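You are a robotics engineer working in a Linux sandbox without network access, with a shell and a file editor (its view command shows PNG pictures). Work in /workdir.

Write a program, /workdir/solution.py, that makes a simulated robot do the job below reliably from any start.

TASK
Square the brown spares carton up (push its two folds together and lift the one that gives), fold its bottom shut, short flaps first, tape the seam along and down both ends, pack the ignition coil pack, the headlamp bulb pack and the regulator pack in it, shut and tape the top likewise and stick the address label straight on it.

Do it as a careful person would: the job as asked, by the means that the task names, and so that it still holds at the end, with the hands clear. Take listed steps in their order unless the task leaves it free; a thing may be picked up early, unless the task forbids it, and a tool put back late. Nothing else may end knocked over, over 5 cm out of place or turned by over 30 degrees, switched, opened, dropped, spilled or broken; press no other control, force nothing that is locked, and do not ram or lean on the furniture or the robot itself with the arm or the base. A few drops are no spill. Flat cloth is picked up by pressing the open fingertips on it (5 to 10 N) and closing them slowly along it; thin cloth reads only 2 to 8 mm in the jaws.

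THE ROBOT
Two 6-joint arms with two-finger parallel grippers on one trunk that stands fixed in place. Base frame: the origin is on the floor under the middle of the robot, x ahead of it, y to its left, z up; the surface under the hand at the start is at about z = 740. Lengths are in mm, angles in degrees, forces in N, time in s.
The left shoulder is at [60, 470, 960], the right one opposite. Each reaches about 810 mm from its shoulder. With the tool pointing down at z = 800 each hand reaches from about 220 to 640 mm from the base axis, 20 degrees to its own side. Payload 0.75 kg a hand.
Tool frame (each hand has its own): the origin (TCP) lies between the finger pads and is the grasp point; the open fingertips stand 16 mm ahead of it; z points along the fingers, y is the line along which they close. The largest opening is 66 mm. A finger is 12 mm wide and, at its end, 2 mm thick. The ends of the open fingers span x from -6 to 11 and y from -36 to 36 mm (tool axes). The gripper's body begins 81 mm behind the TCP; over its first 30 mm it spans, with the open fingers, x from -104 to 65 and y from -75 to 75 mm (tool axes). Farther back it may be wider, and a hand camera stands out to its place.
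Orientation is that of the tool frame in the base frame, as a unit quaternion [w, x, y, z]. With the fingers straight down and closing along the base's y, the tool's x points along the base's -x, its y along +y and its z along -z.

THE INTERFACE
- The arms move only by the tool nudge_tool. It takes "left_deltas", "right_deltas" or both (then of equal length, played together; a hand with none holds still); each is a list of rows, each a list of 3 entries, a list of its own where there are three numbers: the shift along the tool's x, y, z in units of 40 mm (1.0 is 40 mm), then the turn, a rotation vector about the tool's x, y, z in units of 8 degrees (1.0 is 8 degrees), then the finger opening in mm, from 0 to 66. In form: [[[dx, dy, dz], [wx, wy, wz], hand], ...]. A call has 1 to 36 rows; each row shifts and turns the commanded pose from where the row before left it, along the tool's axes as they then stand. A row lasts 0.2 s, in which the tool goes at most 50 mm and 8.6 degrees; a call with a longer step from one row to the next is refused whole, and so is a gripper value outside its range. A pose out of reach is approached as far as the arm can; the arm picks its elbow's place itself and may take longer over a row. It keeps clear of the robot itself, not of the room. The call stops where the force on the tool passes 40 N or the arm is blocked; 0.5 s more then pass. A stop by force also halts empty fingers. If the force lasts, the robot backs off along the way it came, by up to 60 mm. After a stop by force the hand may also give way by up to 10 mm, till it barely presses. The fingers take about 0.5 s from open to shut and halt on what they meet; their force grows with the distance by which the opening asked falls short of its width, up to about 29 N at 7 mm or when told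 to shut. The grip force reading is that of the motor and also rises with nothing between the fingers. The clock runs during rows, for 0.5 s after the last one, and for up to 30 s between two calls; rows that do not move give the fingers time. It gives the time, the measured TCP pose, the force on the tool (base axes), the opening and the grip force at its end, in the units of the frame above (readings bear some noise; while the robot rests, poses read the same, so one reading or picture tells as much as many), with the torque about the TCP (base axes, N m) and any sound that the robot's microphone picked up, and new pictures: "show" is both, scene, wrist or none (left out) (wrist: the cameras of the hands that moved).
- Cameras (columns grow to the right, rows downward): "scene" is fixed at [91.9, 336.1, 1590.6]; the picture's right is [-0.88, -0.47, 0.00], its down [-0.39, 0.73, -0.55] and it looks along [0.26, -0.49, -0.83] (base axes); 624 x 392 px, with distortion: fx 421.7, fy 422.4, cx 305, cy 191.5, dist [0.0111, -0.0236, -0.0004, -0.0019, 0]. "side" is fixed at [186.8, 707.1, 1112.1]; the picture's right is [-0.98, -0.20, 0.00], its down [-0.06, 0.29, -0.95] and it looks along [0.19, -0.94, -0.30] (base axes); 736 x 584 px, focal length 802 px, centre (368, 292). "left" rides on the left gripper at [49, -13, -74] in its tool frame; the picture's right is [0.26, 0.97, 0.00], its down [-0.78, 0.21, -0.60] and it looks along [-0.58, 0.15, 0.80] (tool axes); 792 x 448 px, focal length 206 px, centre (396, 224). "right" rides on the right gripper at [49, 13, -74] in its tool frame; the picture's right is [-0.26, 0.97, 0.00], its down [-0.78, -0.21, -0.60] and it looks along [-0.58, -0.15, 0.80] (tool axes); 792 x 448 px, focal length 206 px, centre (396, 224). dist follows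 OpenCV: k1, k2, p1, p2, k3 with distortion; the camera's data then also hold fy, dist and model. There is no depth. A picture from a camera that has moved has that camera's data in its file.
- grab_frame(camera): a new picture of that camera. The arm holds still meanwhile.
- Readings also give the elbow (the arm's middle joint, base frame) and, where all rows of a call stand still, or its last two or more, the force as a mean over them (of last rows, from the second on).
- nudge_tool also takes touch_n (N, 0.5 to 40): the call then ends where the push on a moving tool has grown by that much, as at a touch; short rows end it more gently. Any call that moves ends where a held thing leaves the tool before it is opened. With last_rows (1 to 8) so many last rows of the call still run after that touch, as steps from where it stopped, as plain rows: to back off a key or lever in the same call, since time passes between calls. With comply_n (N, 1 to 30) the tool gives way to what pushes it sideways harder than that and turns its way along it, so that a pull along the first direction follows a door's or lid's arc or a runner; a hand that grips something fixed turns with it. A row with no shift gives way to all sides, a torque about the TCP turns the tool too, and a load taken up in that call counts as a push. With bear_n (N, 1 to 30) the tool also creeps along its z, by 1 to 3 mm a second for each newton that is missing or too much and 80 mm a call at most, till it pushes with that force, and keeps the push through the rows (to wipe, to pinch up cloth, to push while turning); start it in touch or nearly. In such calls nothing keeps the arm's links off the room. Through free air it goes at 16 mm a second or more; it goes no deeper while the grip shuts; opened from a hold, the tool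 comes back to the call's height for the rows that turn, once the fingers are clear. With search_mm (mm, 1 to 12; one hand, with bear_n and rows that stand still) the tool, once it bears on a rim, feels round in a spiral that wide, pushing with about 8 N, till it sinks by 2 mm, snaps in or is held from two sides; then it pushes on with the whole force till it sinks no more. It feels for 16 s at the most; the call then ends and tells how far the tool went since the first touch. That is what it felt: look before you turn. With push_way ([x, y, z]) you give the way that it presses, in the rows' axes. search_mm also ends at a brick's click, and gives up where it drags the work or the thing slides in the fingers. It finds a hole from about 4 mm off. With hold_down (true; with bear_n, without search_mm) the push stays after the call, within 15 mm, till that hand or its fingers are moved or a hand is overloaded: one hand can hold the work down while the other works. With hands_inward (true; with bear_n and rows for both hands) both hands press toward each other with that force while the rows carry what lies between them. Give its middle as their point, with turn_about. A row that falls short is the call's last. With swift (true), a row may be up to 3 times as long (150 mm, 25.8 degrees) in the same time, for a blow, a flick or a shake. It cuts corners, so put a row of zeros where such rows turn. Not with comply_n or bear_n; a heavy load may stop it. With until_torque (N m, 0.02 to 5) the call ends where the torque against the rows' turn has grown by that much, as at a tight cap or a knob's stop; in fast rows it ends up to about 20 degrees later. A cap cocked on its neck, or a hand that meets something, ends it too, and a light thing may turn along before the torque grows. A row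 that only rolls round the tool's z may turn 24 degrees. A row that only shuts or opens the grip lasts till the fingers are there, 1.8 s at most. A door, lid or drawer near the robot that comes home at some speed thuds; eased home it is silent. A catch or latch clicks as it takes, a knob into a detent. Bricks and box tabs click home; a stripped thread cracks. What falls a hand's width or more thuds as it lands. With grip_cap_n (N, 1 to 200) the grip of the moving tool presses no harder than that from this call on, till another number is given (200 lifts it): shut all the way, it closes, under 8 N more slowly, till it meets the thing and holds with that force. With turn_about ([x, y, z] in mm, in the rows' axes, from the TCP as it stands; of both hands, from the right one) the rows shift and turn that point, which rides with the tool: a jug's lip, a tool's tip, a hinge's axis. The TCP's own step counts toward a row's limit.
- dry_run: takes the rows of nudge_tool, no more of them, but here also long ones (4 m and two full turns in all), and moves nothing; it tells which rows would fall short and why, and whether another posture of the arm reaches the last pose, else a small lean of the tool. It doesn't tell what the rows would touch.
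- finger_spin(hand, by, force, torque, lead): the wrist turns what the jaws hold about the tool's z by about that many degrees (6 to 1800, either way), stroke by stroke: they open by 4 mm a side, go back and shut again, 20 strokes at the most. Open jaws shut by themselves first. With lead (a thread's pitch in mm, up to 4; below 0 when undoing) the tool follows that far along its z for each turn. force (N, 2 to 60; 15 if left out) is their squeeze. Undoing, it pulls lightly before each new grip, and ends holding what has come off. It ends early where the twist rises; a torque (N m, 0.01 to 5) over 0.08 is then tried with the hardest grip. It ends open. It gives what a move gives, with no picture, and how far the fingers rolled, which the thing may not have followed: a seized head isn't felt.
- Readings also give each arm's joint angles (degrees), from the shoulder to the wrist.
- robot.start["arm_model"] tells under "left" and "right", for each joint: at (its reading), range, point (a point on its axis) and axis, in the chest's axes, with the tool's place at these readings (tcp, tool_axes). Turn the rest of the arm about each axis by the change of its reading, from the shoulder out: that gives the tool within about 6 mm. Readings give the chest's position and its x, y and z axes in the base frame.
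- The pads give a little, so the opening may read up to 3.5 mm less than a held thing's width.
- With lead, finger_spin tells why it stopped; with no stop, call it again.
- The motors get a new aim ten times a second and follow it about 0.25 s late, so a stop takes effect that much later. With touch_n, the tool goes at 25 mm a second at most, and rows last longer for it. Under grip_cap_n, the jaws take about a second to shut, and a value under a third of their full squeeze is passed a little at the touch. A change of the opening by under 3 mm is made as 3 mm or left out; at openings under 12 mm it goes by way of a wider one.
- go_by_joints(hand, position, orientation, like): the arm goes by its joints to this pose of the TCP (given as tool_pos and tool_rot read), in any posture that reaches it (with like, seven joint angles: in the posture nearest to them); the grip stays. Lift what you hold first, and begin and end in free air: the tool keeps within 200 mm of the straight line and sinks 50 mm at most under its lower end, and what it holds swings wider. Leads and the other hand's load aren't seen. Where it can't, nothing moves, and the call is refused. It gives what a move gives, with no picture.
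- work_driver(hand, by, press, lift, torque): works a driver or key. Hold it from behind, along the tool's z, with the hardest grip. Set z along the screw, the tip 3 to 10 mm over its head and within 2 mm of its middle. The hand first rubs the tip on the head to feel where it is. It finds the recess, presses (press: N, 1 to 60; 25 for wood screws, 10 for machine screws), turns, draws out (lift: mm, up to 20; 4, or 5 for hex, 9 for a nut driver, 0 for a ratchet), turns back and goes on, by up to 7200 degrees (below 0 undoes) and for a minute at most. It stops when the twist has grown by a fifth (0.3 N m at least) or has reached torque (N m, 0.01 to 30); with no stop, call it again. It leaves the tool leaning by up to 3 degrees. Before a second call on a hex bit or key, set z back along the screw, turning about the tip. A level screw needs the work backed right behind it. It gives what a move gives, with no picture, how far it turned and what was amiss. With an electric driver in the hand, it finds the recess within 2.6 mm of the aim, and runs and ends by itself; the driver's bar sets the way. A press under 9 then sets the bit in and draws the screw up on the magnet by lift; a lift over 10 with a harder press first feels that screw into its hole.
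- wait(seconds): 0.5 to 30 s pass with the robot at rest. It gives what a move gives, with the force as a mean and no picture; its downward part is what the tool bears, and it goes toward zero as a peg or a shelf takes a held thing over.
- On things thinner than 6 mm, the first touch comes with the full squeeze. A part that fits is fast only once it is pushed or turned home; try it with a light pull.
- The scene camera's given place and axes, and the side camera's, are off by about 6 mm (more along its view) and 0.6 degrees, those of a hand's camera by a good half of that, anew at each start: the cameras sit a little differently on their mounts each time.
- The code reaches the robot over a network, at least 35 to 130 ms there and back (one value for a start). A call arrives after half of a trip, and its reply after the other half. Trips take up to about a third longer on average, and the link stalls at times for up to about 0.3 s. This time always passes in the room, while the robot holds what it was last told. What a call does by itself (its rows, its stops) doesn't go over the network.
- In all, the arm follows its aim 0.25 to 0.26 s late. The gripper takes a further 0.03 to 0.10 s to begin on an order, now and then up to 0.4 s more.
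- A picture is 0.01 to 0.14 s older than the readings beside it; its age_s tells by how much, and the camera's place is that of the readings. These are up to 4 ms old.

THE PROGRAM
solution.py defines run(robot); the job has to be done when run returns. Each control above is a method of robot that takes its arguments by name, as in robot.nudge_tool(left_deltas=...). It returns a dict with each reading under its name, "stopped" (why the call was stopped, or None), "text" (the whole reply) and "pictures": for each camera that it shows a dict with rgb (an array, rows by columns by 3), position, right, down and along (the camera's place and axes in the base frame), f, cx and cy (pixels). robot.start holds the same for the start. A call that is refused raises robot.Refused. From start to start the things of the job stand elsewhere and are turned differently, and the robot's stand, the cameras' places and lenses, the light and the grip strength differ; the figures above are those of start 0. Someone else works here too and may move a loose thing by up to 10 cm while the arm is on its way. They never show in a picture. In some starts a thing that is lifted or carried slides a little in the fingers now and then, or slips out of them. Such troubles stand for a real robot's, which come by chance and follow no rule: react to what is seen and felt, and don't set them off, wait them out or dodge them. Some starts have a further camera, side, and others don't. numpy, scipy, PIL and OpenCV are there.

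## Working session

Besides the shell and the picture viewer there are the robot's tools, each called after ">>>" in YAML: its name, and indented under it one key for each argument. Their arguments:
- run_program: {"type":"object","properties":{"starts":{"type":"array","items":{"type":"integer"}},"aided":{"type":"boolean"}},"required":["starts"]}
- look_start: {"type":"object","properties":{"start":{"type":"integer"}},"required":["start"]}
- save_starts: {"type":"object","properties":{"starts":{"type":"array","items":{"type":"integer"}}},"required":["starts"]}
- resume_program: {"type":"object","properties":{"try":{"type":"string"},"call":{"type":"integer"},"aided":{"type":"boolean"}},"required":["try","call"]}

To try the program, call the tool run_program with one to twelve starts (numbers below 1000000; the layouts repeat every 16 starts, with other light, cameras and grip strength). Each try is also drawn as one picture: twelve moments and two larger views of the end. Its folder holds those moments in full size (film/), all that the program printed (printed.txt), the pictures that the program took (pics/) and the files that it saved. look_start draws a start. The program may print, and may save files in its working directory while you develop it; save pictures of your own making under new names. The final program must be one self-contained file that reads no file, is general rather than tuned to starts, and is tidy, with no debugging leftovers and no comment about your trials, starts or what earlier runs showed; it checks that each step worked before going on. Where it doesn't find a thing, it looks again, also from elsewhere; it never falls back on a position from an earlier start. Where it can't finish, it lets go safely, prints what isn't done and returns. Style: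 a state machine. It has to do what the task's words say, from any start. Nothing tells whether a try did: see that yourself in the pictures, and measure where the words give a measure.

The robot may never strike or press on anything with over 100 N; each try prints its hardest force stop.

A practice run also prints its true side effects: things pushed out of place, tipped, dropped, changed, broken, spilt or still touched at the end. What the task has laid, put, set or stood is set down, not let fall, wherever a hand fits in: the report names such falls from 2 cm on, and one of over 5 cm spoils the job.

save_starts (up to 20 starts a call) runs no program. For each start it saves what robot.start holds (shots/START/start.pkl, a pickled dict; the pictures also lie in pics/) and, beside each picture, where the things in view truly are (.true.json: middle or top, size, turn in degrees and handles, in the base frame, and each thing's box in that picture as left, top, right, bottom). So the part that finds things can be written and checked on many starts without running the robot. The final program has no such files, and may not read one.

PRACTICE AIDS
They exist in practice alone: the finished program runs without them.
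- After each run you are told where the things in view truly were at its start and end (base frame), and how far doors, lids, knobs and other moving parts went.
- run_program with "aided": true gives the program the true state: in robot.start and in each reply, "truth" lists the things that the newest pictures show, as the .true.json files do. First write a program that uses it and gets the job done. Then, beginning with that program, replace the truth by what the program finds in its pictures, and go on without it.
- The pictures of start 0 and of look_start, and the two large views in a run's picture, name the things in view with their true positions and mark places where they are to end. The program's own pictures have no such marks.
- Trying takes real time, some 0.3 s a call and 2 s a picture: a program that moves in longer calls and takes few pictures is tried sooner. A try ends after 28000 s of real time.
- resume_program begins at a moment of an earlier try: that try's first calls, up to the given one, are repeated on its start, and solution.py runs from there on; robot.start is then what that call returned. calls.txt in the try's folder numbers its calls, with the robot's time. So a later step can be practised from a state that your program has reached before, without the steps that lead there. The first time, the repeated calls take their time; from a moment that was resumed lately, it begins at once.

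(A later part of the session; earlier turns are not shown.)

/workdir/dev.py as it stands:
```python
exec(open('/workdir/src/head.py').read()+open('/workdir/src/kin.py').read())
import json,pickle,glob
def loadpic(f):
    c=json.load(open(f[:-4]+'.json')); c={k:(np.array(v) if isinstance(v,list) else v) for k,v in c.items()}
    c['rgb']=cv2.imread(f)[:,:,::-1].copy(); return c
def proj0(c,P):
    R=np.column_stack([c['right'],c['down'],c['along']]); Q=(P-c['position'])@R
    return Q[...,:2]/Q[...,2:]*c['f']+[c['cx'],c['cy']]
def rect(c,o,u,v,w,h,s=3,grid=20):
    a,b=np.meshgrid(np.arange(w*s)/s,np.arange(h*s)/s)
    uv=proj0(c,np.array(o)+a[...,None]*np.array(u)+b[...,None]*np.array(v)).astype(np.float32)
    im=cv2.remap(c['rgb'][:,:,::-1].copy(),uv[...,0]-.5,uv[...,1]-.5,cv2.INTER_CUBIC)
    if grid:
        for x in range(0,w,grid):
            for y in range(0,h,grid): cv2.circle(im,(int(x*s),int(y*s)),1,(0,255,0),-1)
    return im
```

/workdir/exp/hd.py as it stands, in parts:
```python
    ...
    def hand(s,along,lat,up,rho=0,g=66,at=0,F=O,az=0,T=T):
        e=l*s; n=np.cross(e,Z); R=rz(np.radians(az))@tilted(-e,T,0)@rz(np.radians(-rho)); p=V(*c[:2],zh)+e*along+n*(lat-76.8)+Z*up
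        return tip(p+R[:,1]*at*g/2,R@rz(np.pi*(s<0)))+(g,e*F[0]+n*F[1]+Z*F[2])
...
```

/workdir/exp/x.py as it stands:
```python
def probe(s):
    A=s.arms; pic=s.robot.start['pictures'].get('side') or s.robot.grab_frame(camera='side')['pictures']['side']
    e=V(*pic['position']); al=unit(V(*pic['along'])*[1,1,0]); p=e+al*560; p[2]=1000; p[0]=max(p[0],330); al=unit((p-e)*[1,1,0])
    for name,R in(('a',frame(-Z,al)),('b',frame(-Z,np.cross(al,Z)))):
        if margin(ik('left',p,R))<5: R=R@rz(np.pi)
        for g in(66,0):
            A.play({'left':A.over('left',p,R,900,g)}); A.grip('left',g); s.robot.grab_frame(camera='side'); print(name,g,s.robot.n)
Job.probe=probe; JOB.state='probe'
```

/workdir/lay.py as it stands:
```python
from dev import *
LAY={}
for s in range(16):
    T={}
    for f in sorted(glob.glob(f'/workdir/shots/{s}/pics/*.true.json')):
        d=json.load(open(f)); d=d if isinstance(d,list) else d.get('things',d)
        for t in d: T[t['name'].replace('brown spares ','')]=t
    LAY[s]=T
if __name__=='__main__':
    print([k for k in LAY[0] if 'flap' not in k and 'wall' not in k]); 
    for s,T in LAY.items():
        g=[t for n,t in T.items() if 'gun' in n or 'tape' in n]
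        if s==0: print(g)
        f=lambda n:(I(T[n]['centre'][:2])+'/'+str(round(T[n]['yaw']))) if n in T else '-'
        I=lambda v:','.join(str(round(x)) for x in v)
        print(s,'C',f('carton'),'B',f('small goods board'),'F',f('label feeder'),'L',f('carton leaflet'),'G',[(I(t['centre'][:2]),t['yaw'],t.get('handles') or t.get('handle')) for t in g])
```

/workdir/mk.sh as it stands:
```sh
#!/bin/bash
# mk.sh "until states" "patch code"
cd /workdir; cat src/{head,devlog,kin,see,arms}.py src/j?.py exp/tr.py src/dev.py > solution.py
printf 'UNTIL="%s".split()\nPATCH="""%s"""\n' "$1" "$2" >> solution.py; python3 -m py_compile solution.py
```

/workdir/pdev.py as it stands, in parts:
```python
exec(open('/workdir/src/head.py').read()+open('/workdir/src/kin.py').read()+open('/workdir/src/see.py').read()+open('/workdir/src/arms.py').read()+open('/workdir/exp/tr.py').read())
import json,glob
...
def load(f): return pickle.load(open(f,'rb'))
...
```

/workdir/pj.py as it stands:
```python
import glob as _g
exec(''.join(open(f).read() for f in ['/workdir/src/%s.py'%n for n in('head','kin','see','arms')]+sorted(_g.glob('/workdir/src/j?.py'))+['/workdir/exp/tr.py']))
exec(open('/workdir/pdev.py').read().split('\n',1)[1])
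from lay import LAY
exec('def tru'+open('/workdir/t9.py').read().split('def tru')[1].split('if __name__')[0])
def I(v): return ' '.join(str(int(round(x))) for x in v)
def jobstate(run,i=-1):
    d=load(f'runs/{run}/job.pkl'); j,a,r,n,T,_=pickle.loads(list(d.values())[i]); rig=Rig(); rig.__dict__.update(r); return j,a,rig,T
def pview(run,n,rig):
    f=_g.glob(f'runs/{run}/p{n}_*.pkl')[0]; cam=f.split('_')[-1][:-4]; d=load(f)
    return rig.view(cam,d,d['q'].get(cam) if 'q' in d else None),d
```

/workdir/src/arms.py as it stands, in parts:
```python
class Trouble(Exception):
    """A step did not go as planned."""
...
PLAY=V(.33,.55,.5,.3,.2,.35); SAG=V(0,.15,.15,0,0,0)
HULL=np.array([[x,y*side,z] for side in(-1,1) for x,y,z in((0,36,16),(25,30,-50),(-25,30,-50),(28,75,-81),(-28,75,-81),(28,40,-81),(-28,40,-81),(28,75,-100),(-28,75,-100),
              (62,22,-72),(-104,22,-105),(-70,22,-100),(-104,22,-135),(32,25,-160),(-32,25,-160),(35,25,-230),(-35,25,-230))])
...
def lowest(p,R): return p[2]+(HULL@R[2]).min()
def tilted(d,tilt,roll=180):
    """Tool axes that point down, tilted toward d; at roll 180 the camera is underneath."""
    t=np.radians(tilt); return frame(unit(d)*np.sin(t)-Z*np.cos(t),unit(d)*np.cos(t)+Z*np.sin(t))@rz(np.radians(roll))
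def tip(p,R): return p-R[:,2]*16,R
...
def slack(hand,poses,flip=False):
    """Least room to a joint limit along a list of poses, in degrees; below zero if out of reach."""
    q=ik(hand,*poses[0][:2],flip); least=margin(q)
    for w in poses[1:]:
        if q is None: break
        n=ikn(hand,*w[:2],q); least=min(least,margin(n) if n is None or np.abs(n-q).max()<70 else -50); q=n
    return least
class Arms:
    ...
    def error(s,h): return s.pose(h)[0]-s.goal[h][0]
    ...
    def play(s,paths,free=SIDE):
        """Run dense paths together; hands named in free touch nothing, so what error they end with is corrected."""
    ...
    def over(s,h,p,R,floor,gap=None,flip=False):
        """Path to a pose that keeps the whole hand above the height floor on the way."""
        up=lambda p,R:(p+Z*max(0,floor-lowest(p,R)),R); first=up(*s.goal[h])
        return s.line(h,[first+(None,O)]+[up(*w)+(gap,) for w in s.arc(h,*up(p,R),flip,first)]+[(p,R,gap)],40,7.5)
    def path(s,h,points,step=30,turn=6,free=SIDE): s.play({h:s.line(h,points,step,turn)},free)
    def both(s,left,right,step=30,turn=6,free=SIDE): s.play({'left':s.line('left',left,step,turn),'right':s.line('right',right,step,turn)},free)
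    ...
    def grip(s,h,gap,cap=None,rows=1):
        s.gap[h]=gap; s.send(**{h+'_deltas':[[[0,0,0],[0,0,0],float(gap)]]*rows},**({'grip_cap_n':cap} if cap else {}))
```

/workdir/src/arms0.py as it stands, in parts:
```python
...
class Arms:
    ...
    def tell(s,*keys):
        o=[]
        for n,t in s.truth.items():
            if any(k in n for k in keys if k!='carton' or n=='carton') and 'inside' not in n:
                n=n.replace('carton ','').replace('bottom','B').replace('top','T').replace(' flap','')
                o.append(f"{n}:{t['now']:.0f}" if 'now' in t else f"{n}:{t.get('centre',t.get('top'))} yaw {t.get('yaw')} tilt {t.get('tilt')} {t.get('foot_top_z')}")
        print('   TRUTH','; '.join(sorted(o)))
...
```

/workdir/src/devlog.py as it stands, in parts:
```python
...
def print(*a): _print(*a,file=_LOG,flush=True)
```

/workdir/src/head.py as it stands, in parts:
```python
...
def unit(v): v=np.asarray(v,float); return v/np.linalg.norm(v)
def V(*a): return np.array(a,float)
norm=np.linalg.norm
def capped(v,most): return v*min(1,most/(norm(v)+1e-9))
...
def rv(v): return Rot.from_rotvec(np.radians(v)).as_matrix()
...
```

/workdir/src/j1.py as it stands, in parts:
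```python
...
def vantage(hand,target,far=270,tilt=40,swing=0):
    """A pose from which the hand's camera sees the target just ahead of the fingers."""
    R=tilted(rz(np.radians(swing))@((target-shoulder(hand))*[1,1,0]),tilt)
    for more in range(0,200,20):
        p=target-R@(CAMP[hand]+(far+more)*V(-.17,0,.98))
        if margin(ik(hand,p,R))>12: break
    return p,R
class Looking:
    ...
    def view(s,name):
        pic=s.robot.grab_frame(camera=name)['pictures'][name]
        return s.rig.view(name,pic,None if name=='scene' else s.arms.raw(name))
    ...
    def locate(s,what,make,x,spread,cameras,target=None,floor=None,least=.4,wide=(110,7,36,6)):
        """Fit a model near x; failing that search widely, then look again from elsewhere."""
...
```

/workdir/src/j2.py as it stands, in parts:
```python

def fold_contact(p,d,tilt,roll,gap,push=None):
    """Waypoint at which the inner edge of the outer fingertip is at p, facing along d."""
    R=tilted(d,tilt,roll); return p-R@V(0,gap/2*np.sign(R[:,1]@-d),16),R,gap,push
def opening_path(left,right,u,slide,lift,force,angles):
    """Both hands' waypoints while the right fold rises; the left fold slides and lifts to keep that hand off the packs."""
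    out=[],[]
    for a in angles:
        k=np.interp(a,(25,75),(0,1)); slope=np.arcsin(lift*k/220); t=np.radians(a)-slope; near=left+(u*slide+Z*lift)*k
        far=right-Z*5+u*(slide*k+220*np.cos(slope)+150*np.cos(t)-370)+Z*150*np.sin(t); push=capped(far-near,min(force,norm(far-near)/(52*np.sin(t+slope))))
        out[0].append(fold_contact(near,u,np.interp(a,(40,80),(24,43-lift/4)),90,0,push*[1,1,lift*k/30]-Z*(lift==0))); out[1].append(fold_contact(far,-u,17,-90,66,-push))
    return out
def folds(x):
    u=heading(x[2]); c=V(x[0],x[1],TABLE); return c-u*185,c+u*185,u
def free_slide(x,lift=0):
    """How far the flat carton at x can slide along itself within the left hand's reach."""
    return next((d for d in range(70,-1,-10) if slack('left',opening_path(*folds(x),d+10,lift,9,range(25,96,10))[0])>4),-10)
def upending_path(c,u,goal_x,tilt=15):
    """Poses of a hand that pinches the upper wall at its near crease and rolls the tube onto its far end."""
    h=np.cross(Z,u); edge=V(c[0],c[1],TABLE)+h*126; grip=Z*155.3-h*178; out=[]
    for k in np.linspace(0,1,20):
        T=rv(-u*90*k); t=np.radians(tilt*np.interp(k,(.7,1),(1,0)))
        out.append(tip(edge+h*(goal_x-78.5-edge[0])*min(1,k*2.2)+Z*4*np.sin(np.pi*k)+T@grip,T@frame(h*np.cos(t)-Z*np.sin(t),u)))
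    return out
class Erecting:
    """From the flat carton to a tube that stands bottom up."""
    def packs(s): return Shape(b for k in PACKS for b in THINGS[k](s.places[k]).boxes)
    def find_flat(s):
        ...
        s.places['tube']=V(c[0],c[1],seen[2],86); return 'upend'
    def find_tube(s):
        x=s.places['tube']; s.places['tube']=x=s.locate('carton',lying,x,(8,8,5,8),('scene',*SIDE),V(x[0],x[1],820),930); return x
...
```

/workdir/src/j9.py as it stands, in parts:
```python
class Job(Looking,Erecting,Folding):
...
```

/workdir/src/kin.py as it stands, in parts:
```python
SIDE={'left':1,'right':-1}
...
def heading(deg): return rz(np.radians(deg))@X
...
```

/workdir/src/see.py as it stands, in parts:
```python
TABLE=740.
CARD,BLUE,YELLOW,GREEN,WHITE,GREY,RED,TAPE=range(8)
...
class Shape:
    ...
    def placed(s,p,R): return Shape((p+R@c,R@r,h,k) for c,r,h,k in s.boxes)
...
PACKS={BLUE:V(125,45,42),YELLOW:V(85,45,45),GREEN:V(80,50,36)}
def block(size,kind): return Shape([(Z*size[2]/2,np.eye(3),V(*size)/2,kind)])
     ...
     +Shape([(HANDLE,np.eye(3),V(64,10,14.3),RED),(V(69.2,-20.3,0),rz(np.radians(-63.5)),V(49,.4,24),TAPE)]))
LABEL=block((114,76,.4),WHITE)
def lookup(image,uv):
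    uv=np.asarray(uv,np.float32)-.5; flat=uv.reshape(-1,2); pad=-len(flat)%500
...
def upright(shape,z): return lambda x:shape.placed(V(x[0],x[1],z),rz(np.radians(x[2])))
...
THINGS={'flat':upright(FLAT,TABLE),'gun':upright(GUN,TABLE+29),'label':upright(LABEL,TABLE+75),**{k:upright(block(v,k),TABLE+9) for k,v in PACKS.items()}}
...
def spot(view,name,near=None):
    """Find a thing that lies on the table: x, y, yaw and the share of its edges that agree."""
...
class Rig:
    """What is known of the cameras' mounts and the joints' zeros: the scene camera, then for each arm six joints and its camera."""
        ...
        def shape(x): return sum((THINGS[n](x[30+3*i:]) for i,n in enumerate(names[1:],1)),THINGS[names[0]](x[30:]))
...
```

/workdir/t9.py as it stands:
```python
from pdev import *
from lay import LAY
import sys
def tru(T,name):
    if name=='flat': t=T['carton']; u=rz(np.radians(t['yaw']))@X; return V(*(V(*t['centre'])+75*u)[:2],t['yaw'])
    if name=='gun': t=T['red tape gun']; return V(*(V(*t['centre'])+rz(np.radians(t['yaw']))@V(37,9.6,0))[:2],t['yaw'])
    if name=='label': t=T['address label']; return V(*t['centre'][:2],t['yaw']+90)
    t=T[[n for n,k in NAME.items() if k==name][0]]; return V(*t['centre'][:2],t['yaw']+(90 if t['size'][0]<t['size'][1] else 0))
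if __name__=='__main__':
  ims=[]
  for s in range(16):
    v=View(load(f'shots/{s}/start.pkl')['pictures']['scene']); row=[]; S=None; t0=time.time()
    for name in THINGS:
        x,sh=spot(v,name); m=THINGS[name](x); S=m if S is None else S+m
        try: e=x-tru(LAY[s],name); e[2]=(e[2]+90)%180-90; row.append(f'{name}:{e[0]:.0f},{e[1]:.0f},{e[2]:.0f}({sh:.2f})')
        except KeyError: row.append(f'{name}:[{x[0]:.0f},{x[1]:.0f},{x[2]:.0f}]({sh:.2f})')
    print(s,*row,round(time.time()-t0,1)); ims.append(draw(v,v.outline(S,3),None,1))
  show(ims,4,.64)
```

View /workdir/v/m.png

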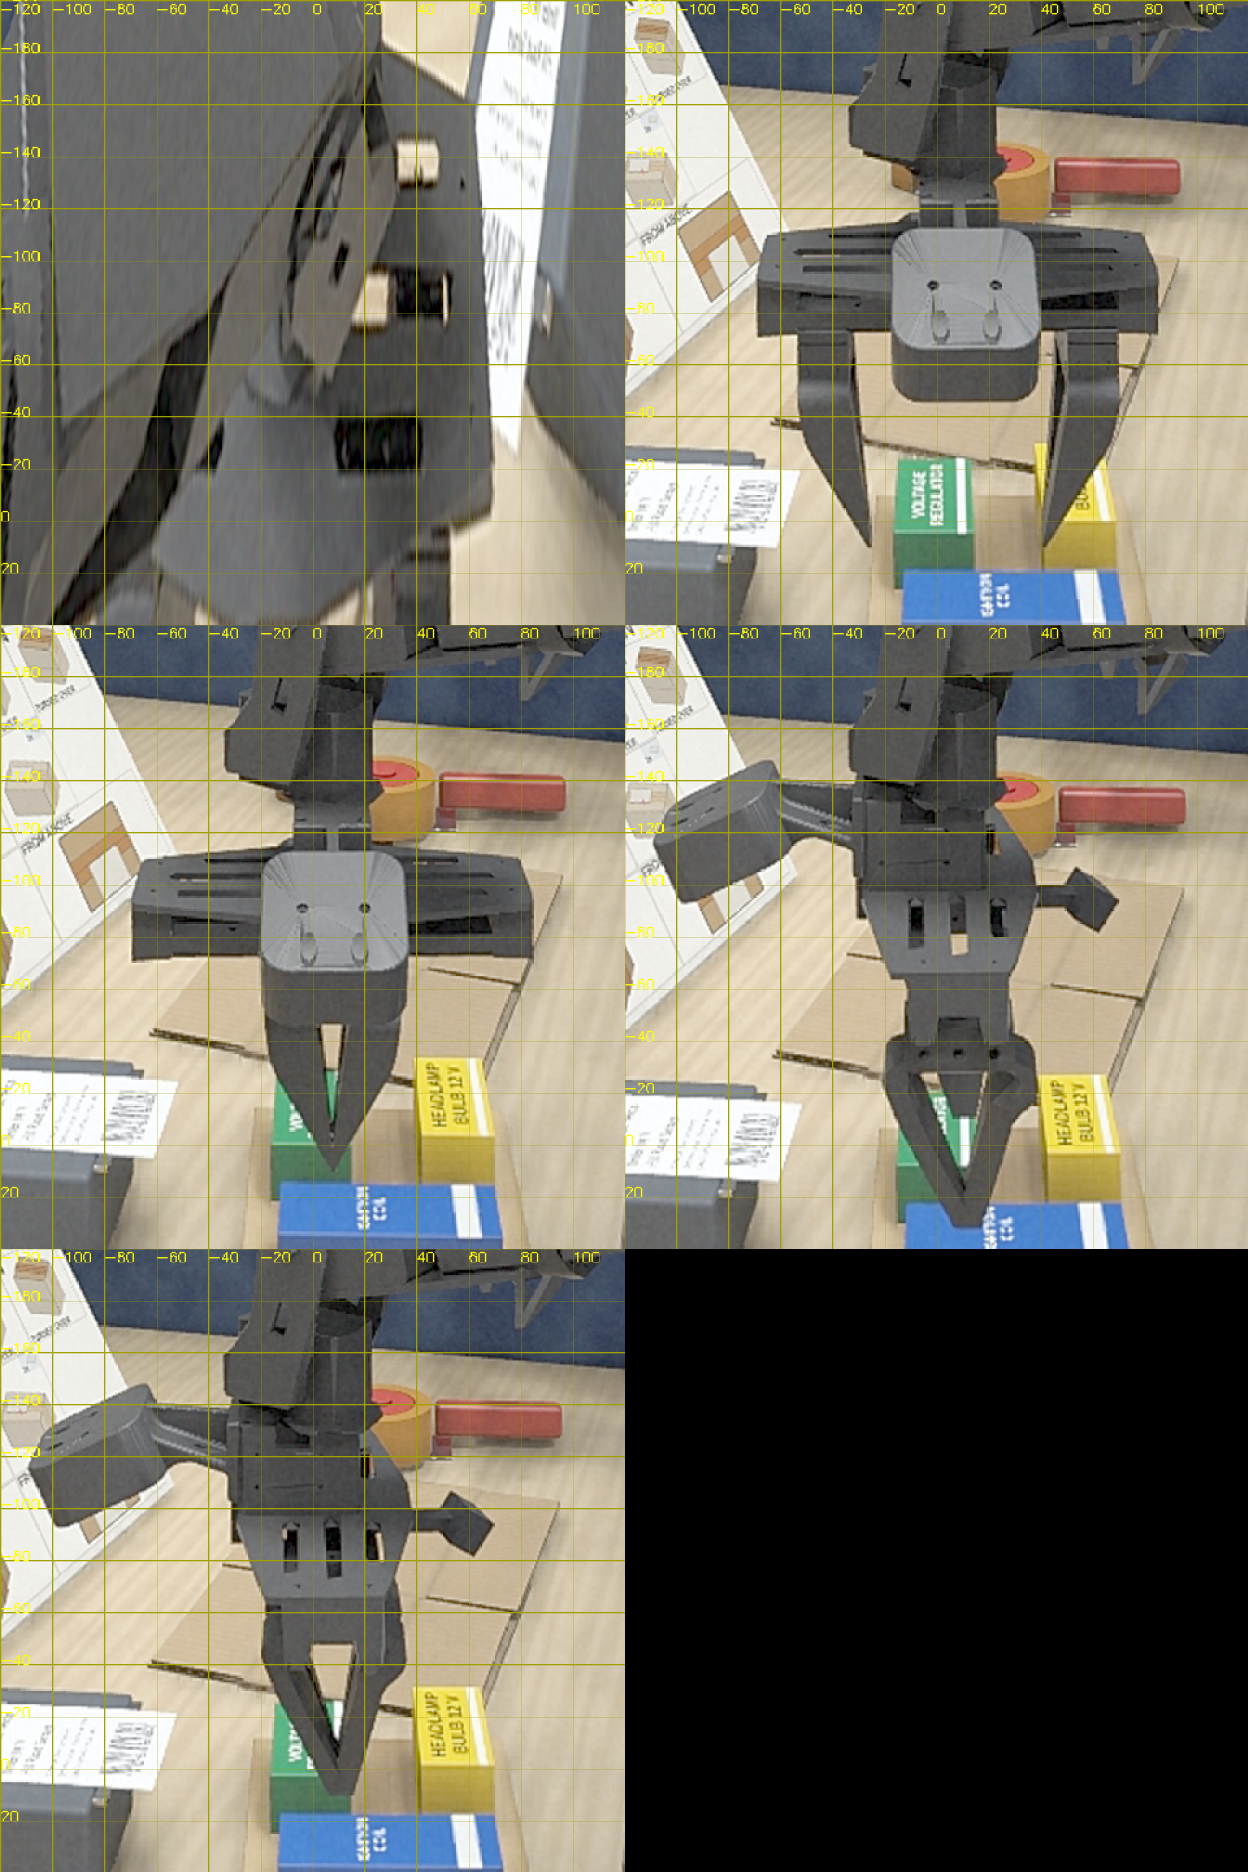

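```bash
cd /workdir
python3 - <<'E'
import re
s=open('/workdir/src/arms.py').read()
a=s.index('HULL=np.array'); b=s.index('def tilted')
s=s[:a]+'''BODY=[(x,y,z) for y in range(-75,76,25) for x,z in((-19,-81),(19,-81),(-30,-108),(30,-108))]+[(x,y,z) for y in(-24,0,24) for x,z in(
      (56,-68),(63,-80),(-104,-105),(-85,-98),(-66,-108),(-106,-128),(34,-160),(-34,-160),(35,-230),(-35,-230))]
FINGER=np.array([(2+side*wide,thick,z) for side in(-1,0,1) for wide,thick,z in((8,2,16),(14,12,-5),(21,21,-25),(27,25,-40),(26,25,-53),(25,25,-67))])
def hull(p,R,gap=66):
    """Points on the outside of a hand."""
    finger=FINGER+Y*gap/2; return p+np.vstack([BODY,finger,finger*[1,-1,1]])@R.T
def clearance(shape,poses):
    """Least distance between the hand, at any of the waypoints, and the shape."""
    points=np.vstack([hull(*w[:3]) for w in poses])
    return (np.abs(np.einsum('nbi,bij->nbj',points[:,None]-shape.C,shape.R))-shape.H).max(2).min()
def lowest(p,R): return hull(p,R)[:,2].min()
'''+s[b:]
open('/workdir/src/arms.py','w').write(s)
E
cat > lay2.py <<'E'
from pj import *
P={}
for s in range(16):
    d=load(f'shots/{s}/start.pkl'); v=Rig().view('scene',d['pictures']['scene']); P[s]={k:tru(LAY[s],k) for k in('flat','label',*PACKS)}
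    x,sh=spot(v,'gun'); P[s]['gun']=x; print(s,I(x),round(sh,2))
pickle.dump(P,open('lay.pkl','wb'))
E
python3 lay2.py; python3 - <<'E'
import sys; sys.path.insert(0,'/workdir')
from lay import LAY
for s in (0,1,10):
    print({k:LAY[s]['label feeder'][k] for k in ('centre','size','yaw')},{k:LAY[s]['address label'][k] for k in ('centre','size','yaw')})
E
```

```text
0 447 -495 10 0.92
1 531 -483 20 0.74
2 485 -481 15 0.95
3 473 -551 7 0.72
4 466 -451 14 0.87
5 507 -462 19 0.7
6 479 -497 32 0.96
7 496 -409 32 0.48
8 466 -521 16 0.8
9 489 -539 5 0.79
10 519 -556 12 0.8
11 440 -583 18 0.84
12 517 -619 -19 0.83
13 480 -530 2 0.94
14 480 -417 -29 0.08
15 485 -452 -9 0.75
{'centre': [532.0, 120.0, 777.0], 'size': [120.0, 118.0, 75.0], 'yaw': -90.0} {'centre': [506.0, 120.0, 815.0], 'size': [76.0, 114.0, 0.0], 'yaw': -90.0}
{'centre': [571.0, 181.0, 777.0], 'size': [120.0, 118.0, 75.0], 'yaw': -94.0} {'centre': [546.0, 183.0, 815.0], 'size': [76.0, 114.0, 0.0], 'yaw': -94.0}
{'centre': [593.0, 115.0, 777.0], 'size': [120.0, 118.0, 75.0], 'yaw': -80.0} {'centre': [567.0, 110.0, 815.0], 'size': [76.0, 114.0, 0.0], 'yaw': -80.0}
```

```bash
cd /workdir && cat > o4.py <<'E'
from pj import *
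P=load('lay.pkl'); P[14]['gun']=V(500,-500,0)
FEEDER=block((118,120,75),GREY).placed(X*26,np.eye(3))
def things(p): return sum((THINGS[k](p[k]) for k in PACKS),THINGS['gun'](p['gun'])+upright(FEEDER,TABLE)(p['label']))
def room(x,S,lift):
    l,r,u=folds(x); sl=free_slide(x,lift)
    if sl<0: return -50,-50,sl
    a=clearance(S,[fold_contact(l-u*12+Z*2,u,24,90,0),fold_contact(r+u*15+Z*2,-u,17,-90,66)])
    if slack('left',[fold_contact(l+u*8,u,24,90,0)])<4: a=-40
    return a,clearance(S,opening_path(l,r,u,sl,lift,9,range(45,96,10))[0]),sl
for s in range(16):
    x=P[s]['flat']; S=things(P[s]); o=[]
    for lift in(0,30):
        best=None; top=-99
        for g in sorted((V(a,b,x[2]) for a in [*range(365,445,10)]+[x[0]]*int(x[0]<445) for b in x[1]+np.arange(-80,81,10)),key=lambda g:norm(g-x)):
            a,b,sl=room(g,S,lift)
            if min(a,b)>top: top=min(a,b); best=(g,a,b,sl)
            if top>=10: break
        o.append(f'{I(best[0])} room {I(best[1:])}')
    print(s,I(x),'->',*o,sep='  | ')
E
time python3 o4.py
```

```text
0  | 387 -225 -90  | ->  | 365 -225 -90 room 10 9 70  | 365 -215 -90 room 12 22 70
1  | 423 -220 -103  | ->  | 415 -200 -103 room 24 35 20  | 415 -200 -103 room 24 46 30
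2  | 403 -175 -97  | ->  | 403 -215 -97 room 15 13 60  | 403 -195 -97 room 15 22 70
3  | 439 -216 -85  | ->  | 439 -216 -85 room 15 35 70  | 439 -216 -85 room 15 39 70
4  | 432 -139 -81  | ->  | 432 -139 -81 room 15 24 70  | 432 -139 -81 room 15 32 70
5  | 464 -196 -85  | ->  | 395 -206 -85 room 14 37 70  | 425 -166 -85 room 11 22 70
6  | 380 -175 -111  | ->  | 380 -175 -111 room 15 30 40  | 380 -175 -111 room 15 36 60
7  | 451 -199 -87  | ->  | 405 -209 -87 room 11 46 70  | 405 -209 -87 room 11 47 70
8  | 382 -275 -93  | ->  | 375 -275 -93 room 22 43 30  | 375 -275 -93 room 22 50 30
9  | 501 -224 -80  | ->  | 435 -224 -80 room 13 21 70  | 435 -224 -80 room 13 22 70
10  | 467 -283 -94  | ->  | 415 -243 -94 room -10 -9 20  | 395 -253 -94 room -3 -2 40
11  | 364 -254 -99  | ->  | 364 -254 -99 room 21 33 40  | 364 -254 -99 room 21 46 40
12  | 439 -291 -80  | ->  | 405 -291 -80 room 12 21 30  | 405 -291 -80 room 12 33 30
13  | 481 -229 -80  | ->  | 415 -239 -80 room 6 7 70  | 435 -229 -80 room 7 20 70
14  | 465 -213 -85  | ->  | 435 -193 -85 room 14 22 70  | 435 -193 -85 room 14 26 70
15  | 444 -221 -97  | ->  | 425 -201 -97 room 11 18 50  | 425 -201 -97 room 11 22 50
real	0m6.775s
user	0m6.942s
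sys	0m0.036s
```

```bash
cd /workdir && python3 - <<'E'
s=open('/workdir/src/j2.py').read()
a=s.index('def fold_contact'); b=s.index('def upending_path')
s=s[:a]+'''def left_at_fold(p,u,lean,tilt=24,push=None):
    """Waypoint at which the shut left fingertips are at p, facing along u and leaning toward the robot."""
    R=tilted(u,tilt,90)@rv(Y*-lean); return p-R@V(lean*.4,0,16),R,0,push
def right_at_fold(p,u,push=None):
    """Waypoint at which the inner edge of the open right hand's outer fingertip is at p, facing against u."""
    R=tilted(-u,17,-90); return p-R@V(0,33*np.sign(R[:,1]@u),16),R,66,push
def opening_path(left,right,u,slide,lean,force,angles):
    """Both hands' waypoints while the right fold rises; the left fold slides to keep that hand off the packs."""
    out=[],[]
    for a in angles:
        t=np.radians(a); shift=u*np.interp(a,(25,75),(0,slide)); near=left+shift; far=right+shift+u*150*(np.cos(t)-1)+Z*(150*np.sin(t)-5)
        push=capped(far-near,min(force,norm(far-near)/(52*np.sin(t))))
        out[0].append(left_at_fold(near,u,lean,np.interp(a,(40,80),(24,43)),push*[1,1,0]-Z)); out[1].append(right_at_fold(far,u,-push))
    return out
def folds(x):
    u=heading(x[2]); c=V(x[0],x[1],TABLE); return c-u*185,c+u*185,u
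def squaring_plan(x,things):
    """The room that the hands have for squaring a flat carton at x, with the slide and lean that give it."""
    left,right,u=folds(x); plans=[(-50,0,0)]
    for lean in(0,20):
        first=[left_at_fold(left-u*10+Z*2,u,lean),right_at_fold(right+u*15+Z*2,u)]
        for slide in range(70,-1,-10):
            path=opening_path(left+u*8,right,u,slide,lean,9,range(25,96,10))[0]
            if slack('left',path)>4:
                plans.append((min(10,clearance(things,first+path)),slide,lean)); break
    return max(plans,key=lambda plan:plan[0])
'''+s[b:]
open('/workdir/src/j2.py','w').write(s)
E
cat > o4.py <<'E'
from pj import *
P=load('lay.pkl'); P[14]['gun']=V(500,-500,0)
FEEDER=block((118,120,75),GREY).placed(X*26,np.eye(3))
def things(p): return sum((THINGS[k](p[k]) for k in PACKS),THINGS['gun'](p['gun'])+upright(FEEDER,TABLE)(p['label']))
print(np.round(left_at_fold(O,-Y,20)[1],2).tolist())
for s in range(16):
    x=P[s]['flat']; S=things(P[s]); t0=time.time()
    best=None; top=-99
    for g in sorted((V(a,b,x[2]) for a in [*range(375,445,10)]+[x[0]]*int(x[0]<445) for b in x[1]+np.arange(-80,81,10)),key=lambda g:norm(g-x)):
        pl=squaring_plan(g,S)
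        if pl[0]>top: top=pl[0]; best=(g,pl)
        if top>=10: break
    g,pl=best; l,r,u=folds(g); c=(l+r)/2+u*(pl[1]-75)
    print(s,I(x),'->',I(g),I(pl),'| upend',round(slack('right',upending_path(c,u,400))),round(time.time()-t0,1),'near', I([squaring_plan(g+d,S)[0] for d in (V(8,0,0),V(-8,0,0),V(0,8,0),V(0,-8,0),V(0,0,3),V(0,0,-3))]))
E
python3 o4.py
```

```text
[[-0.94, -0.0, 0.34], [-0.14, 0.91, -0.38], [-0.31, -0.41, -0.86]]
0 387 -225 -90 -> 375 -215 -90 8 70 0 | upend 39 1.4 near 2 9 8 4 1 9
1 423 -220 -103 -> 423 -220 -103 10 70 20 | upend 43 0.0 near 10 10 10 10 10 10
2 403 -175 -97 -> 403 -205 -97 10 70 0 | upend 41 0.2 near 10 10 9 10 10 7
3 439 -216 -85 -> 439 -216 -85 10 70 0 | upend 38 0.0 near 10 10 10 10 10 10
4 432 -139 -81 -> 432 -139 -81 10 70 0 | upend 29 0.0 near 10 10 10 8 10 10
5 464 -196 -85 -> 425 -166 -85 10 70 0 | upend 34 0.1 near 8 9 9 7 6 10
6 380 -175 -111 -> 380 -175 -111 10 40 0 | upend 34 0.0 near 10 10 10 10 10 10
7 451 -199 -87 -> 405 -209 -87 10 70 0 | upend 39 0.2 near 5 10 9 5 2 10
8 382 -275 -93 -> 382 -275 -93 10 60 20 | upend 32 0.0 near 10 10 10 10 7 10
9 501 -224 -80 -> 435 -224 -80 10 70 0 | upend 32 0.0 near 10 9 10 10 9 10
10 467 -283 -94 -> 425 -243 -94 -8 70 20 | upend 40 1.5 near -18 -9 -10 -9 -13 -18
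11 364 -254 -99 -> 364 -254 -99 10 40 0 | upend 44 0.0 near 10 10 10 10 10 10
12 439 -291 -80 -> 439 -291 -80 10 0 20 | upend 32 0.0 near -50 10 10 -50 5 -50
13 481 -229 -80 -> 385 -239 -80 7 70 20 | upend 26 1.3 near 4 7 5 6 7 4
14 465 -213 -85 -> 435 -193 -85 10 70 0 | upend 38 0.0 near 10 10 10 9 10 10
15 444 -221 -97 -> 425 -201 -97 10 50 0 | upend 38 0.2 near 5 10 10 5 0 10
```

```bash
cd /workdir && cat > o5.py <<'E'
from pj import *
P=load('lay.pkl'); P[14]['gun']=V(500,-500,0)
FEEDER=block((118,120,75),GREY).placed(X*26,np.eye(3))
def things(p): return sum((THINGS[k](p[k]) for k in PACKS),THINGS['gun'](p['gun'])+upright(FEEDER,TABLE)(p['label']))
S=things(P[10])
for yaw in(-94,-80):
  for lean in(0,10,20,35):
    res=[]
    for a in range(335,476,10):
        for b in range(-350,-240,10):
            x=V(a,b,yaw); left,right,u=folds(x); first=[left_at_fold(left-u*10+Z*2,u,lean),right_at_fold(right+u*15+Z*2,u)]
            for slide in range(70,-1,-10):
                path=opening_path(left+u*8,right,u,slide,lean,9,range(25,96,10))[0]
                if slack('left',path)>4:
                    c=[clearance(S,first[:1]),clearance(S,first[1:]),clearance(S,path)]; res.append((min(c),a,b,slide,*c)); break
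    print(yaw,lean,*[I(r) for r in sorted(res)[::-1][:3]],sep=' | ')
E
time python3 o5.py
```

```text
-94 | 0 | -9 345 -280 50 -9 58 -8 | -10 385 -260 30 -9 60 -10 | -11 375 -270 20 -11 60 -10
-94 | 10 | -5 405 -260 50 2 50 -5 | -6 395 -280 20 -4 48 -6 | -6 405 -250 60 -6 52 -5
-94 | 20 | -4 335 -290 70 0 50 -4 | -4 335 -300 60 7 40 -4 | -5 335 -310 50 9 39 -5
-94 | 35 | 10 335 -330 20 10 31 16 | 7 335 -310 50 7 39 11 | 7 335 -320 40 7 39 13
-80 | 0 | 23 335 -310 50 31 39 23 | 21 335 -300 60 28 39 21 | 18 335 -290 70 25 45 18
-80 | 10 | 28 335 -300 70 34 39 28 | 28 335 -310 60 37 39 28 | 24 345 -300 60 24 39 24
-80 | 20 | 31 345 -310 50 34 39 31 | 31 345 -320 30 36 34 31 | 31 335 -270 70 33 55 31
-80 | 35 | 39 335 -300 50 40 39 39 | 39 335 -310 30 46 39 39 | 38 345 -310 30 38 39 39
real	0m9.678s
user	0m9.840s
sys	0m0.040s
```

```bash
cd /workdir && python3 - <<'E'
s=open('/workdir/src/j2.py').read()
s=s.replace("def left_at_fold(p,u,lean,tilt=24,push=None):","def left_at_fold(p,u,tilt,lean,push=None):")
s=s.replace("def opening_path(left,right,u,slide,lean,force,angles):","def opening_path(left,right,u,slide,tilt,lean,force,angles):")
s=s.replace("left_at_fold(near,u,lean,np.interp(a,(40,80),(24,43)),","left_at_fold(near,u,np.interp(a,(40,80),(tilt,43)),lean,")
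a=s.index('def squaring_plan'); b=s.index('def upending_path')
s=s[:a]+'''def squaring_plan(x,things):
    """The room that the hands have for squaring a flat carton at x, and the slide, tilt and lean that give it."""
    left,right,u=folds(x); plans=[(-50,0,0,0)]
    for tilt,lean in((24,0),(24,20),(40,0),(40,20)):
        first=[left_at_fold(left-u*10+Z*2,u,tilt,lean),right_at_fold(right+u*15+Z*2,u)]
        for slide in range(70,-1,-10):
            path=opening_path(left+u*8,right,u,slide,tilt,lean,9,range(25,96,10))[0]
            if slack('left',path)>4:
                plans.append((min(10,clearance(things,first+path)),slide,tilt,lean)); break
    return max(plans,key=lambda plan:plan[0])
'''+s[b:]
open('/workdir/src/j2.py','w').write(s)
E
sed -i 's/^print.*//; s/np.arange(-80,81,10)/np.arange(-100,81,10)/; s/def things(p): return sum((THINGS\[k\](p\[k\]) for k in PACKS),/def things(p): return sum((THINGS[k](p[k]) for k in PACKS),block((430,1200,830),GREY)+/' o4.py; python3 o4.py
```

```text
0 387 -225 -90 -> 375 -215 -90 8 70 24 0 | upend 39 3.5 near 2 9 8 4 1 9
1 423 -220 -103 -> 423 -220 -103 10 70 24 20 | upend 43 0.0 near 10 10 10 10 10 10
2 403 -175 -97 -> 403 -205 -97 10 70 24 0 | upend 41 0.5 near 10 10 9 10 10 7
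3 439 -216 -85 -> 439 -216 -85 10 70 24 0 | upend 38 0.0 near 10 10 10 10 10 10
4 432 -139 -81 -> 432 -139 -81 10 70 24 0 | upend 29 0.0 near 10 10 10 8 10 10
5 464 -196 -85 -> 425 -166 -85 10 70 24 0 | upend 34 0.3 near 8 9 9 7 6 10
6 380 -175 -111 -> 380 -175 -111 10 40 24 0 | upend 34 0.0 near 10 10 10 10 10 10
7 451 -199 -87 -> 405 -209 -87 10 70 24 0 | upend 39 0.4 near 5 10 9 5 2 10
8 382 -275 -93 -> 382 -275 -93 10 60 24 20 | upend 32 0.0 near 10 10 10 10 7 10
9 501 -224 -80 -> 435 -224 -80 10 70 24 0 | upend 32 0.0 near 10 9 10 10 9 10
10 467 -283 -94 -> 425 -243 -94 -8 70 24 20 | upend 40 3.7 near -16 -9 -10 -9 -13 -16
11 364 -254 -99 -> 364 -254 -99 10 40 24 0 | upend 44 0.0 near 10 10 10 10 10 10
12 439 -291 -80 -> 439 -291 -80 10 0 24 20 | upend 32 0.0 near 7 10 10 10 5 4
13 481 -229 -80 -> 385 -239 -80 7 70 24 20 | upend 26 3.1 near 4 7 5 6 7 4
14 465 -213 -85 -> 435 -193 -85 10 70 24 0 | upend 38 0.1 near 10 10 10 9 10 10
15 444 -221 -97 -> 425 -201 -97 10 50 24 0 | upend 38 0.4 near 5 10 10 5 0 10
```

```bash
cd /workdir && cat > o5.py <<'E'
from pj import *
P=load('lay.pkl'); P[14]['gun']=V(500,-500,0)
FEEDER=block((118,120,75),GREY).placed(X*26,np.eye(3))
def things(p): return sum((THINGS[k](p[k]) for k in PACKS),block((430,1200,830),GREY)+THINGS['gun'](p['gun'])+upright(FEEDER,TABLE)(p['label']))
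S=things(P[10])
for yaw,off in((-94,0),(-94,35),(-85,0)):
  for tilt,lean in((24,20),(24,30),(40,0),(40,20),(45,20),(45,30)):
    res=[]
    for a in range(365,446,10):
        for b in range(-400,-280,10):
            x=V(a-off,b,yaw); left,right,u=folds(x); first=[left_at_fold(left-u*10+Z*2,u,tilt,lean),right_at_fold(right+u*15+Z*2,u)]
            for slide in range(70,-1,-10):
                path=opening_path(left+u*8,right,u,slide,tilt,lean,9,range(25,96,10))[0]
                if slack('left',path)>4:
                    c=[clearance(S,first[:1]),clearance(S,first[1:]),clearance(S,path)]; res.append((min(c),a,b,slide,*c)); break
    print(yaw,off,tilt,lean,*[I(r) for r in sorted(res)[::-1][:3]],sep=' | ')
E
time python3 o5.py
```

```text
-94 | 0 | 24 | 20 | -7 365 -310 30 -3 39 -7 | -8 365 -300 50 -3 39 -8 | -9 365 -290 60 -3 44 -9
-94 | 0 | 24 | 30 | -11 385 -310 20 -9 39 -11 | -11 385 -290 50 -9 40 -11 | -11 385 -300 40 -9 39 -11
-94 | 0 | 40 | 0 | -7 385 -300 0 -7 39 -5 | -10 385 -290 10 -10 40 -5 | -10 375 -300 10 -7 39 -10
-94 | 0 | 40 | 20 | -6 365 -340 10 -4 17 -6 | -9 365 -330 20 -7 27 -9 | -9 415 -310 10 -9 33 -8
-94 | 0 | 45 | 20 | -5 375 -340 0 -5 17 -4 | -6 365 -340 10 -5 17 -6 | -6 365 -350 0 -6 11 -5
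-94 | 0 | 45 | 30 | -4 385 -340 0 -4 16 -3 | -4 395 -340 0 -4 14 1 | -9 385 -330 10 -9 23 -4
-94 | 35 | 24 | 20 | 0 365 -300 60 7 37 0 | 0 365 -310 50 9 37 0 | -1 365 -320 40 9 37 -1
-94 | 35 | 24 | 30 | 8 365 -310 50 8 37 9 | 8 365 -320 40 8 37 11 | 8 365 -330 30 8 31 14
-94 | 35 | 40 | 0 | -6 415 -300 0 -6 39 -5 | -8 375 -330 0 -8 31 -7 | -10 375 -320 10 -10 38 -8
-94 | 35 | 40 | 20 | -4 365 -360 0 -2 8 -4 | -4 365 -350 10 -4 17 -4 | -7 365 -340 20 -7 24 -4
-94 | 35 | 45 | 20 | -4 405 -340 10 -4 17 -3 | -5 415 -340 0 -5 17 -3 | -6 405 -330 20 -6 26 -5
-94 | 35 | 45 | 30 | 8 365 -360 10 8 8 14 | 6 365 -350 20 6 17 11 | 5 365 -370 0 11 5 17
-85 | 0 | 24 | 20 | 5 365 -310 40 9 39 5 | 5 365 -300 50 6 39 5 | 3 365 -320 10 9 31 3
-85 | 0 | 24 | 30 | 17 365 -320 10 17 31 19 | 9 365 -310 40 9 39 19 | 8 375 -310 30 8 37 9
-85 | 0 | 40 | 0 | -7 385 -320 10 -6 29 -7 | -8 385 -310 20 -8 31 -7 | -8 385 -330 0 -8 19 -8
-85 | 0 | 40 | 20 | 6 365 -350 10 6 7 9 | 5 365 -360 0 9 5 11 | 4 365 -340 20 4 17 7
-85 | 0 | 45 | 20 | 5 365 -350 10 5 7 9 | 5 365 -360 0 8 5 11 | 3 365 -340 20 3 17 6
-85 | 0 | 45 | 30 | 16 365 -340 10 16 17 18 | 11 375 -340 10 11 15 15 | 9 365 -330 20 9 23 18
real	0m16.395s
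user	0m16.556s
sys	0m0.036s
```

```bash
cd /workdir && python3 - <<'E'
s=open('/workdir/src/j2.py').read()
a=s.index('def left_at_fold'); b=s.index('def upending_path')
s=s[:a]+'''def left_at_fold(p,u,lean,push=None,tilt=24):
    """Waypoint at which the shut left fingertips are at p, facing along u and leaning toward the robot."""
    R=tilted(u,tilt,90)@rv(Y*-lean); return p-R@V(lean*.3,0,16),R,0,push
def right_at_fold(p,u,push=None):
    """Waypoint at which the inner edge of the open right hand's outer fingertip is at p, facing against u."""
    R=tilted(-u,17,-90); return p-R@V(0,33*np.sign(R[:,1]@u),16),R,66,push
def opening_path(left,right,u,slide,lean,force,angles):
    """Both hands' waypoints while the right fold rises; the left fold slides to keep that hand off the packs."""
    out=[],[]
    for a in angles:
        t=np.radians(a); shift=u*np.interp(a,(25,75),(0,slide)); near=left+shift; far=right+shift+u*150*(np.cos(t)-1)+Z*(150*np.sin(t)-5)
        push=capped(far-near,min(force,norm(far-near)/(52*np.sin(t))))
        out[0].append(left_at_fold(near,u,lean,push*[1,1,0]-Z,np.interp(a,(40,80),(24,43)))); out[1].append(right_at_fold(far,u,-push))
    return out
def folds(x,aside=0):
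    u=heading(x[2]); c=V(x[0],x[1],TABLE)+np.cross(u,Z)*aside; return c-u*185,c+u*185,u
def squaring_plan(x,things):
    """The room that the hands have for squaring a flat carton at x, and the slide, lean and offset that give it."""
    plans=[(-50,0,0,0)]
    for lean,aside in((0,0),(20,0),(30,33)):
        left,right,u=folds(x,aside); first=[left_at_fold(left-u*10+Z*2,u,lean),right_at_fold(right+u*15+Z*2,u)]
        for slide in range(70,-1,-10):
            path=opening_path(left+u*8,right,u,slide,lean,9,range(25,96,10))[0]
            if slack('left',path)>4:
                plans.append((min(10,clearance(things,first+path)),slide,lean,aside)); break
    return max(plans,key=lambda plan:plan[0])
'''+s[b:]
a=s.index('    def packs(s)'); b=s.index('    def find_tube')
s=s[:a]+'''    def obstacles(s): return sum((THINGS[k](s.places[k]) for k in(*PACKS,'gun')),STAND+upright(FEEDER,TABLE)(s.places['label']))
    def find_flat(s):
        s.places['flat']=x=s.locate('carton',THINGS['flat'],s.places['flat'],(8,8,5),('scene',*SIDE),V(*s.places['flat'][:2],TABLE),880); return x
    def draw_near(s):
        """Draw the flat carton to the nearest place where both hands have room and reach to square it."""
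        x=s.places['flat']; things=s.obstacles(); best=(-99,x)
        if x[0]<445 and squaring_plan(x,things)[0]>=7: return 'square'
        for goal in sorted((V(a,x[1]+b,x[2]) for a in range(365,440,10) for b in range(-110,111,10)),key=lambda g:norm(g-x)):
            room=squaring_plan(goal,things)[0]
            if room>7: room=np.mean([squaring_plan(goal+d,things)[0] for d in(X*6,-X*6,Y*6,-Y*6)])
            if room>best[0]: best=room,goal
            if room>9: break
        goal=best[1]; print('goal',goal,best[0])
        def press(x,up,push=O): return tip(V(x[0],x[1],TABLE+9+up),tilted(heading(x[2]+90),0))+(66,push)
        s.arms.play({'left':s.arms.over('left',*vantage('left',V(*x[:2],TABLE),400),880),'right':s.arms.over('right',*press(x,110)[:2],850,66)})
        seen=s.find_flat()
        if norm(seen[:2]-x[:2])>25: return 'draw_near'
        way=unit((goal-seen)*[1,1,0]); goal[2]=seen[2]; end=goal+way*min(8,norm(goal-seen)*.1)
        s.arms.path('right',[press(seen,15)]); s.arms.path('right',[press(seen,0,-Z*9)],4,free=())
        s.arms.path('right',[press(seen,0,way*3-Z*9),press(end,0),press(end,0,-Z*4),press(end,10),press(end,110)],10,3,free=()); s.tell()
        s.places['flat']=goal; return 'square'
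    def square(s):
        """Push the two folds together, lift the right one, and bend the creases far enough for the tube to stay square."""
        A=s.arms; x=s.places['flat']; things=s.obstacles(); _,slide,lean,aside=squaring_plan(x,things); left,right,u=folds(x,aside)
        L=lambda p,push=O:left_at_fold(p,u,lean,push); R=lambda p,push=O:right_at_fold(p,u,push)
        A.play({'left':A.over('left',*L(left-u*20+Z*130)[:2],850,66),'right':A.over('right',*R(right+u*15+Z*130)[:2],850,66)})
        seen=s.find_flat(); room,slide,lean,aside=squaring_plan(seen,things); left,right,u=folds(seen,aside); print('plan',room,slide,lean,aside)
        if norm(seen[:2]-x[:2])>25 or room<1: return 'draw_near'
        left-=u*10; right+=u*15
        A.grip('left',0); A.both([L(left+Z*60)],[R(right+Z*60)]); A.both([L(left+Z*14)],[R(right+Z*14)],15)
        A.both([L(left+Z*2,-Z*5)],[R(right+Z*2,-Z*5)],3,free=()); s.tell()
        if max(A.error(h)[2] for h in SIDE)>5: raise Trouble('the fingertips do not get down beside the folds')
        left+=Z*(A.error('left')[2]+3)+u*10; right+=Z*(A.error('right')[2]+10.5)-u*15
        A.both([L(left-u*10),L(left),L(left,u*6)],[R(right+u*15),R(right),R(right,-u*6)],3,free=()); s.tell()
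        span=lambda:norm(A.goal['right'][0]-R(O)[0]+A.error('right')-left-A.error('left')); flat=span(); raised=right-u*14+Z*58
        if flat<355: raise Trouble('the fingertips missed a fold')
        for force in(14,17,20,23,26):
            A.both([L(left,u*force-Z)],[R(raised,-unit(raised-left)*force)],4,free=()); print('gave',force,flat,flat-span())
            if flat-span()>5: break
        if not 5<flat-span()<30: raise Trouble('the carton does not give')
        s.tell()
        A.both(*opening_path(left,right,u,slide,lean,force,np.linspace(28,95,28)),free=()); s.tell()
        hinge=right-Z*5+u*(slide-150); c=hinge-u*110-np.cross(u,Z)*aside
        def bend(a,share):
            t=np.radians(a); p=hinge+150*(u*np.cos(t)+Z*np.sin(t)); return R(p,unit(hinge-u*(50+(a-94)*1.8)-p)*9*share)
        A.both([(None,None,None,O)],[bend(95,1)],free=()); p=A.goal['left'][0]
        A.path('left',[(p-u*6+Z*12,),(p-u*60+Z*160,),vantage('left',c+Z*75,400)+(66,)],free=()); s.tell()
        A.path('right',[bend(a,1) for a in np.linspace(95,140,18)],free=()); s.tell()
        A.path('right',[bend(a,.3) for a in np.linspace(140,92,14)]+[R(hinge+u*30+Z*165),R(hinge+u*60+Z*230)],free=()); s.tell()
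        s.places['tube']=V(c[0],c[1],seen[2],86); return 'upend'
'''+s[b:]
open('/workdir/src/j2.py','w').write(s)
s=open('/workdir/src/see.py').read()
s=s.replace("LABEL=block((114,76,.4),WHITE)\n","LABEL=block((114,76,.4),WHITE); FEEDER=block((118,120,75),GREY).placed(X*26,np.eye(3)); STAND=block((430,1200,830),GREY)\n")
open('/workdir/src/see.py','w').write(s)
E
./mk.sh 'take_gun' ''
```

```text
(no output)
```

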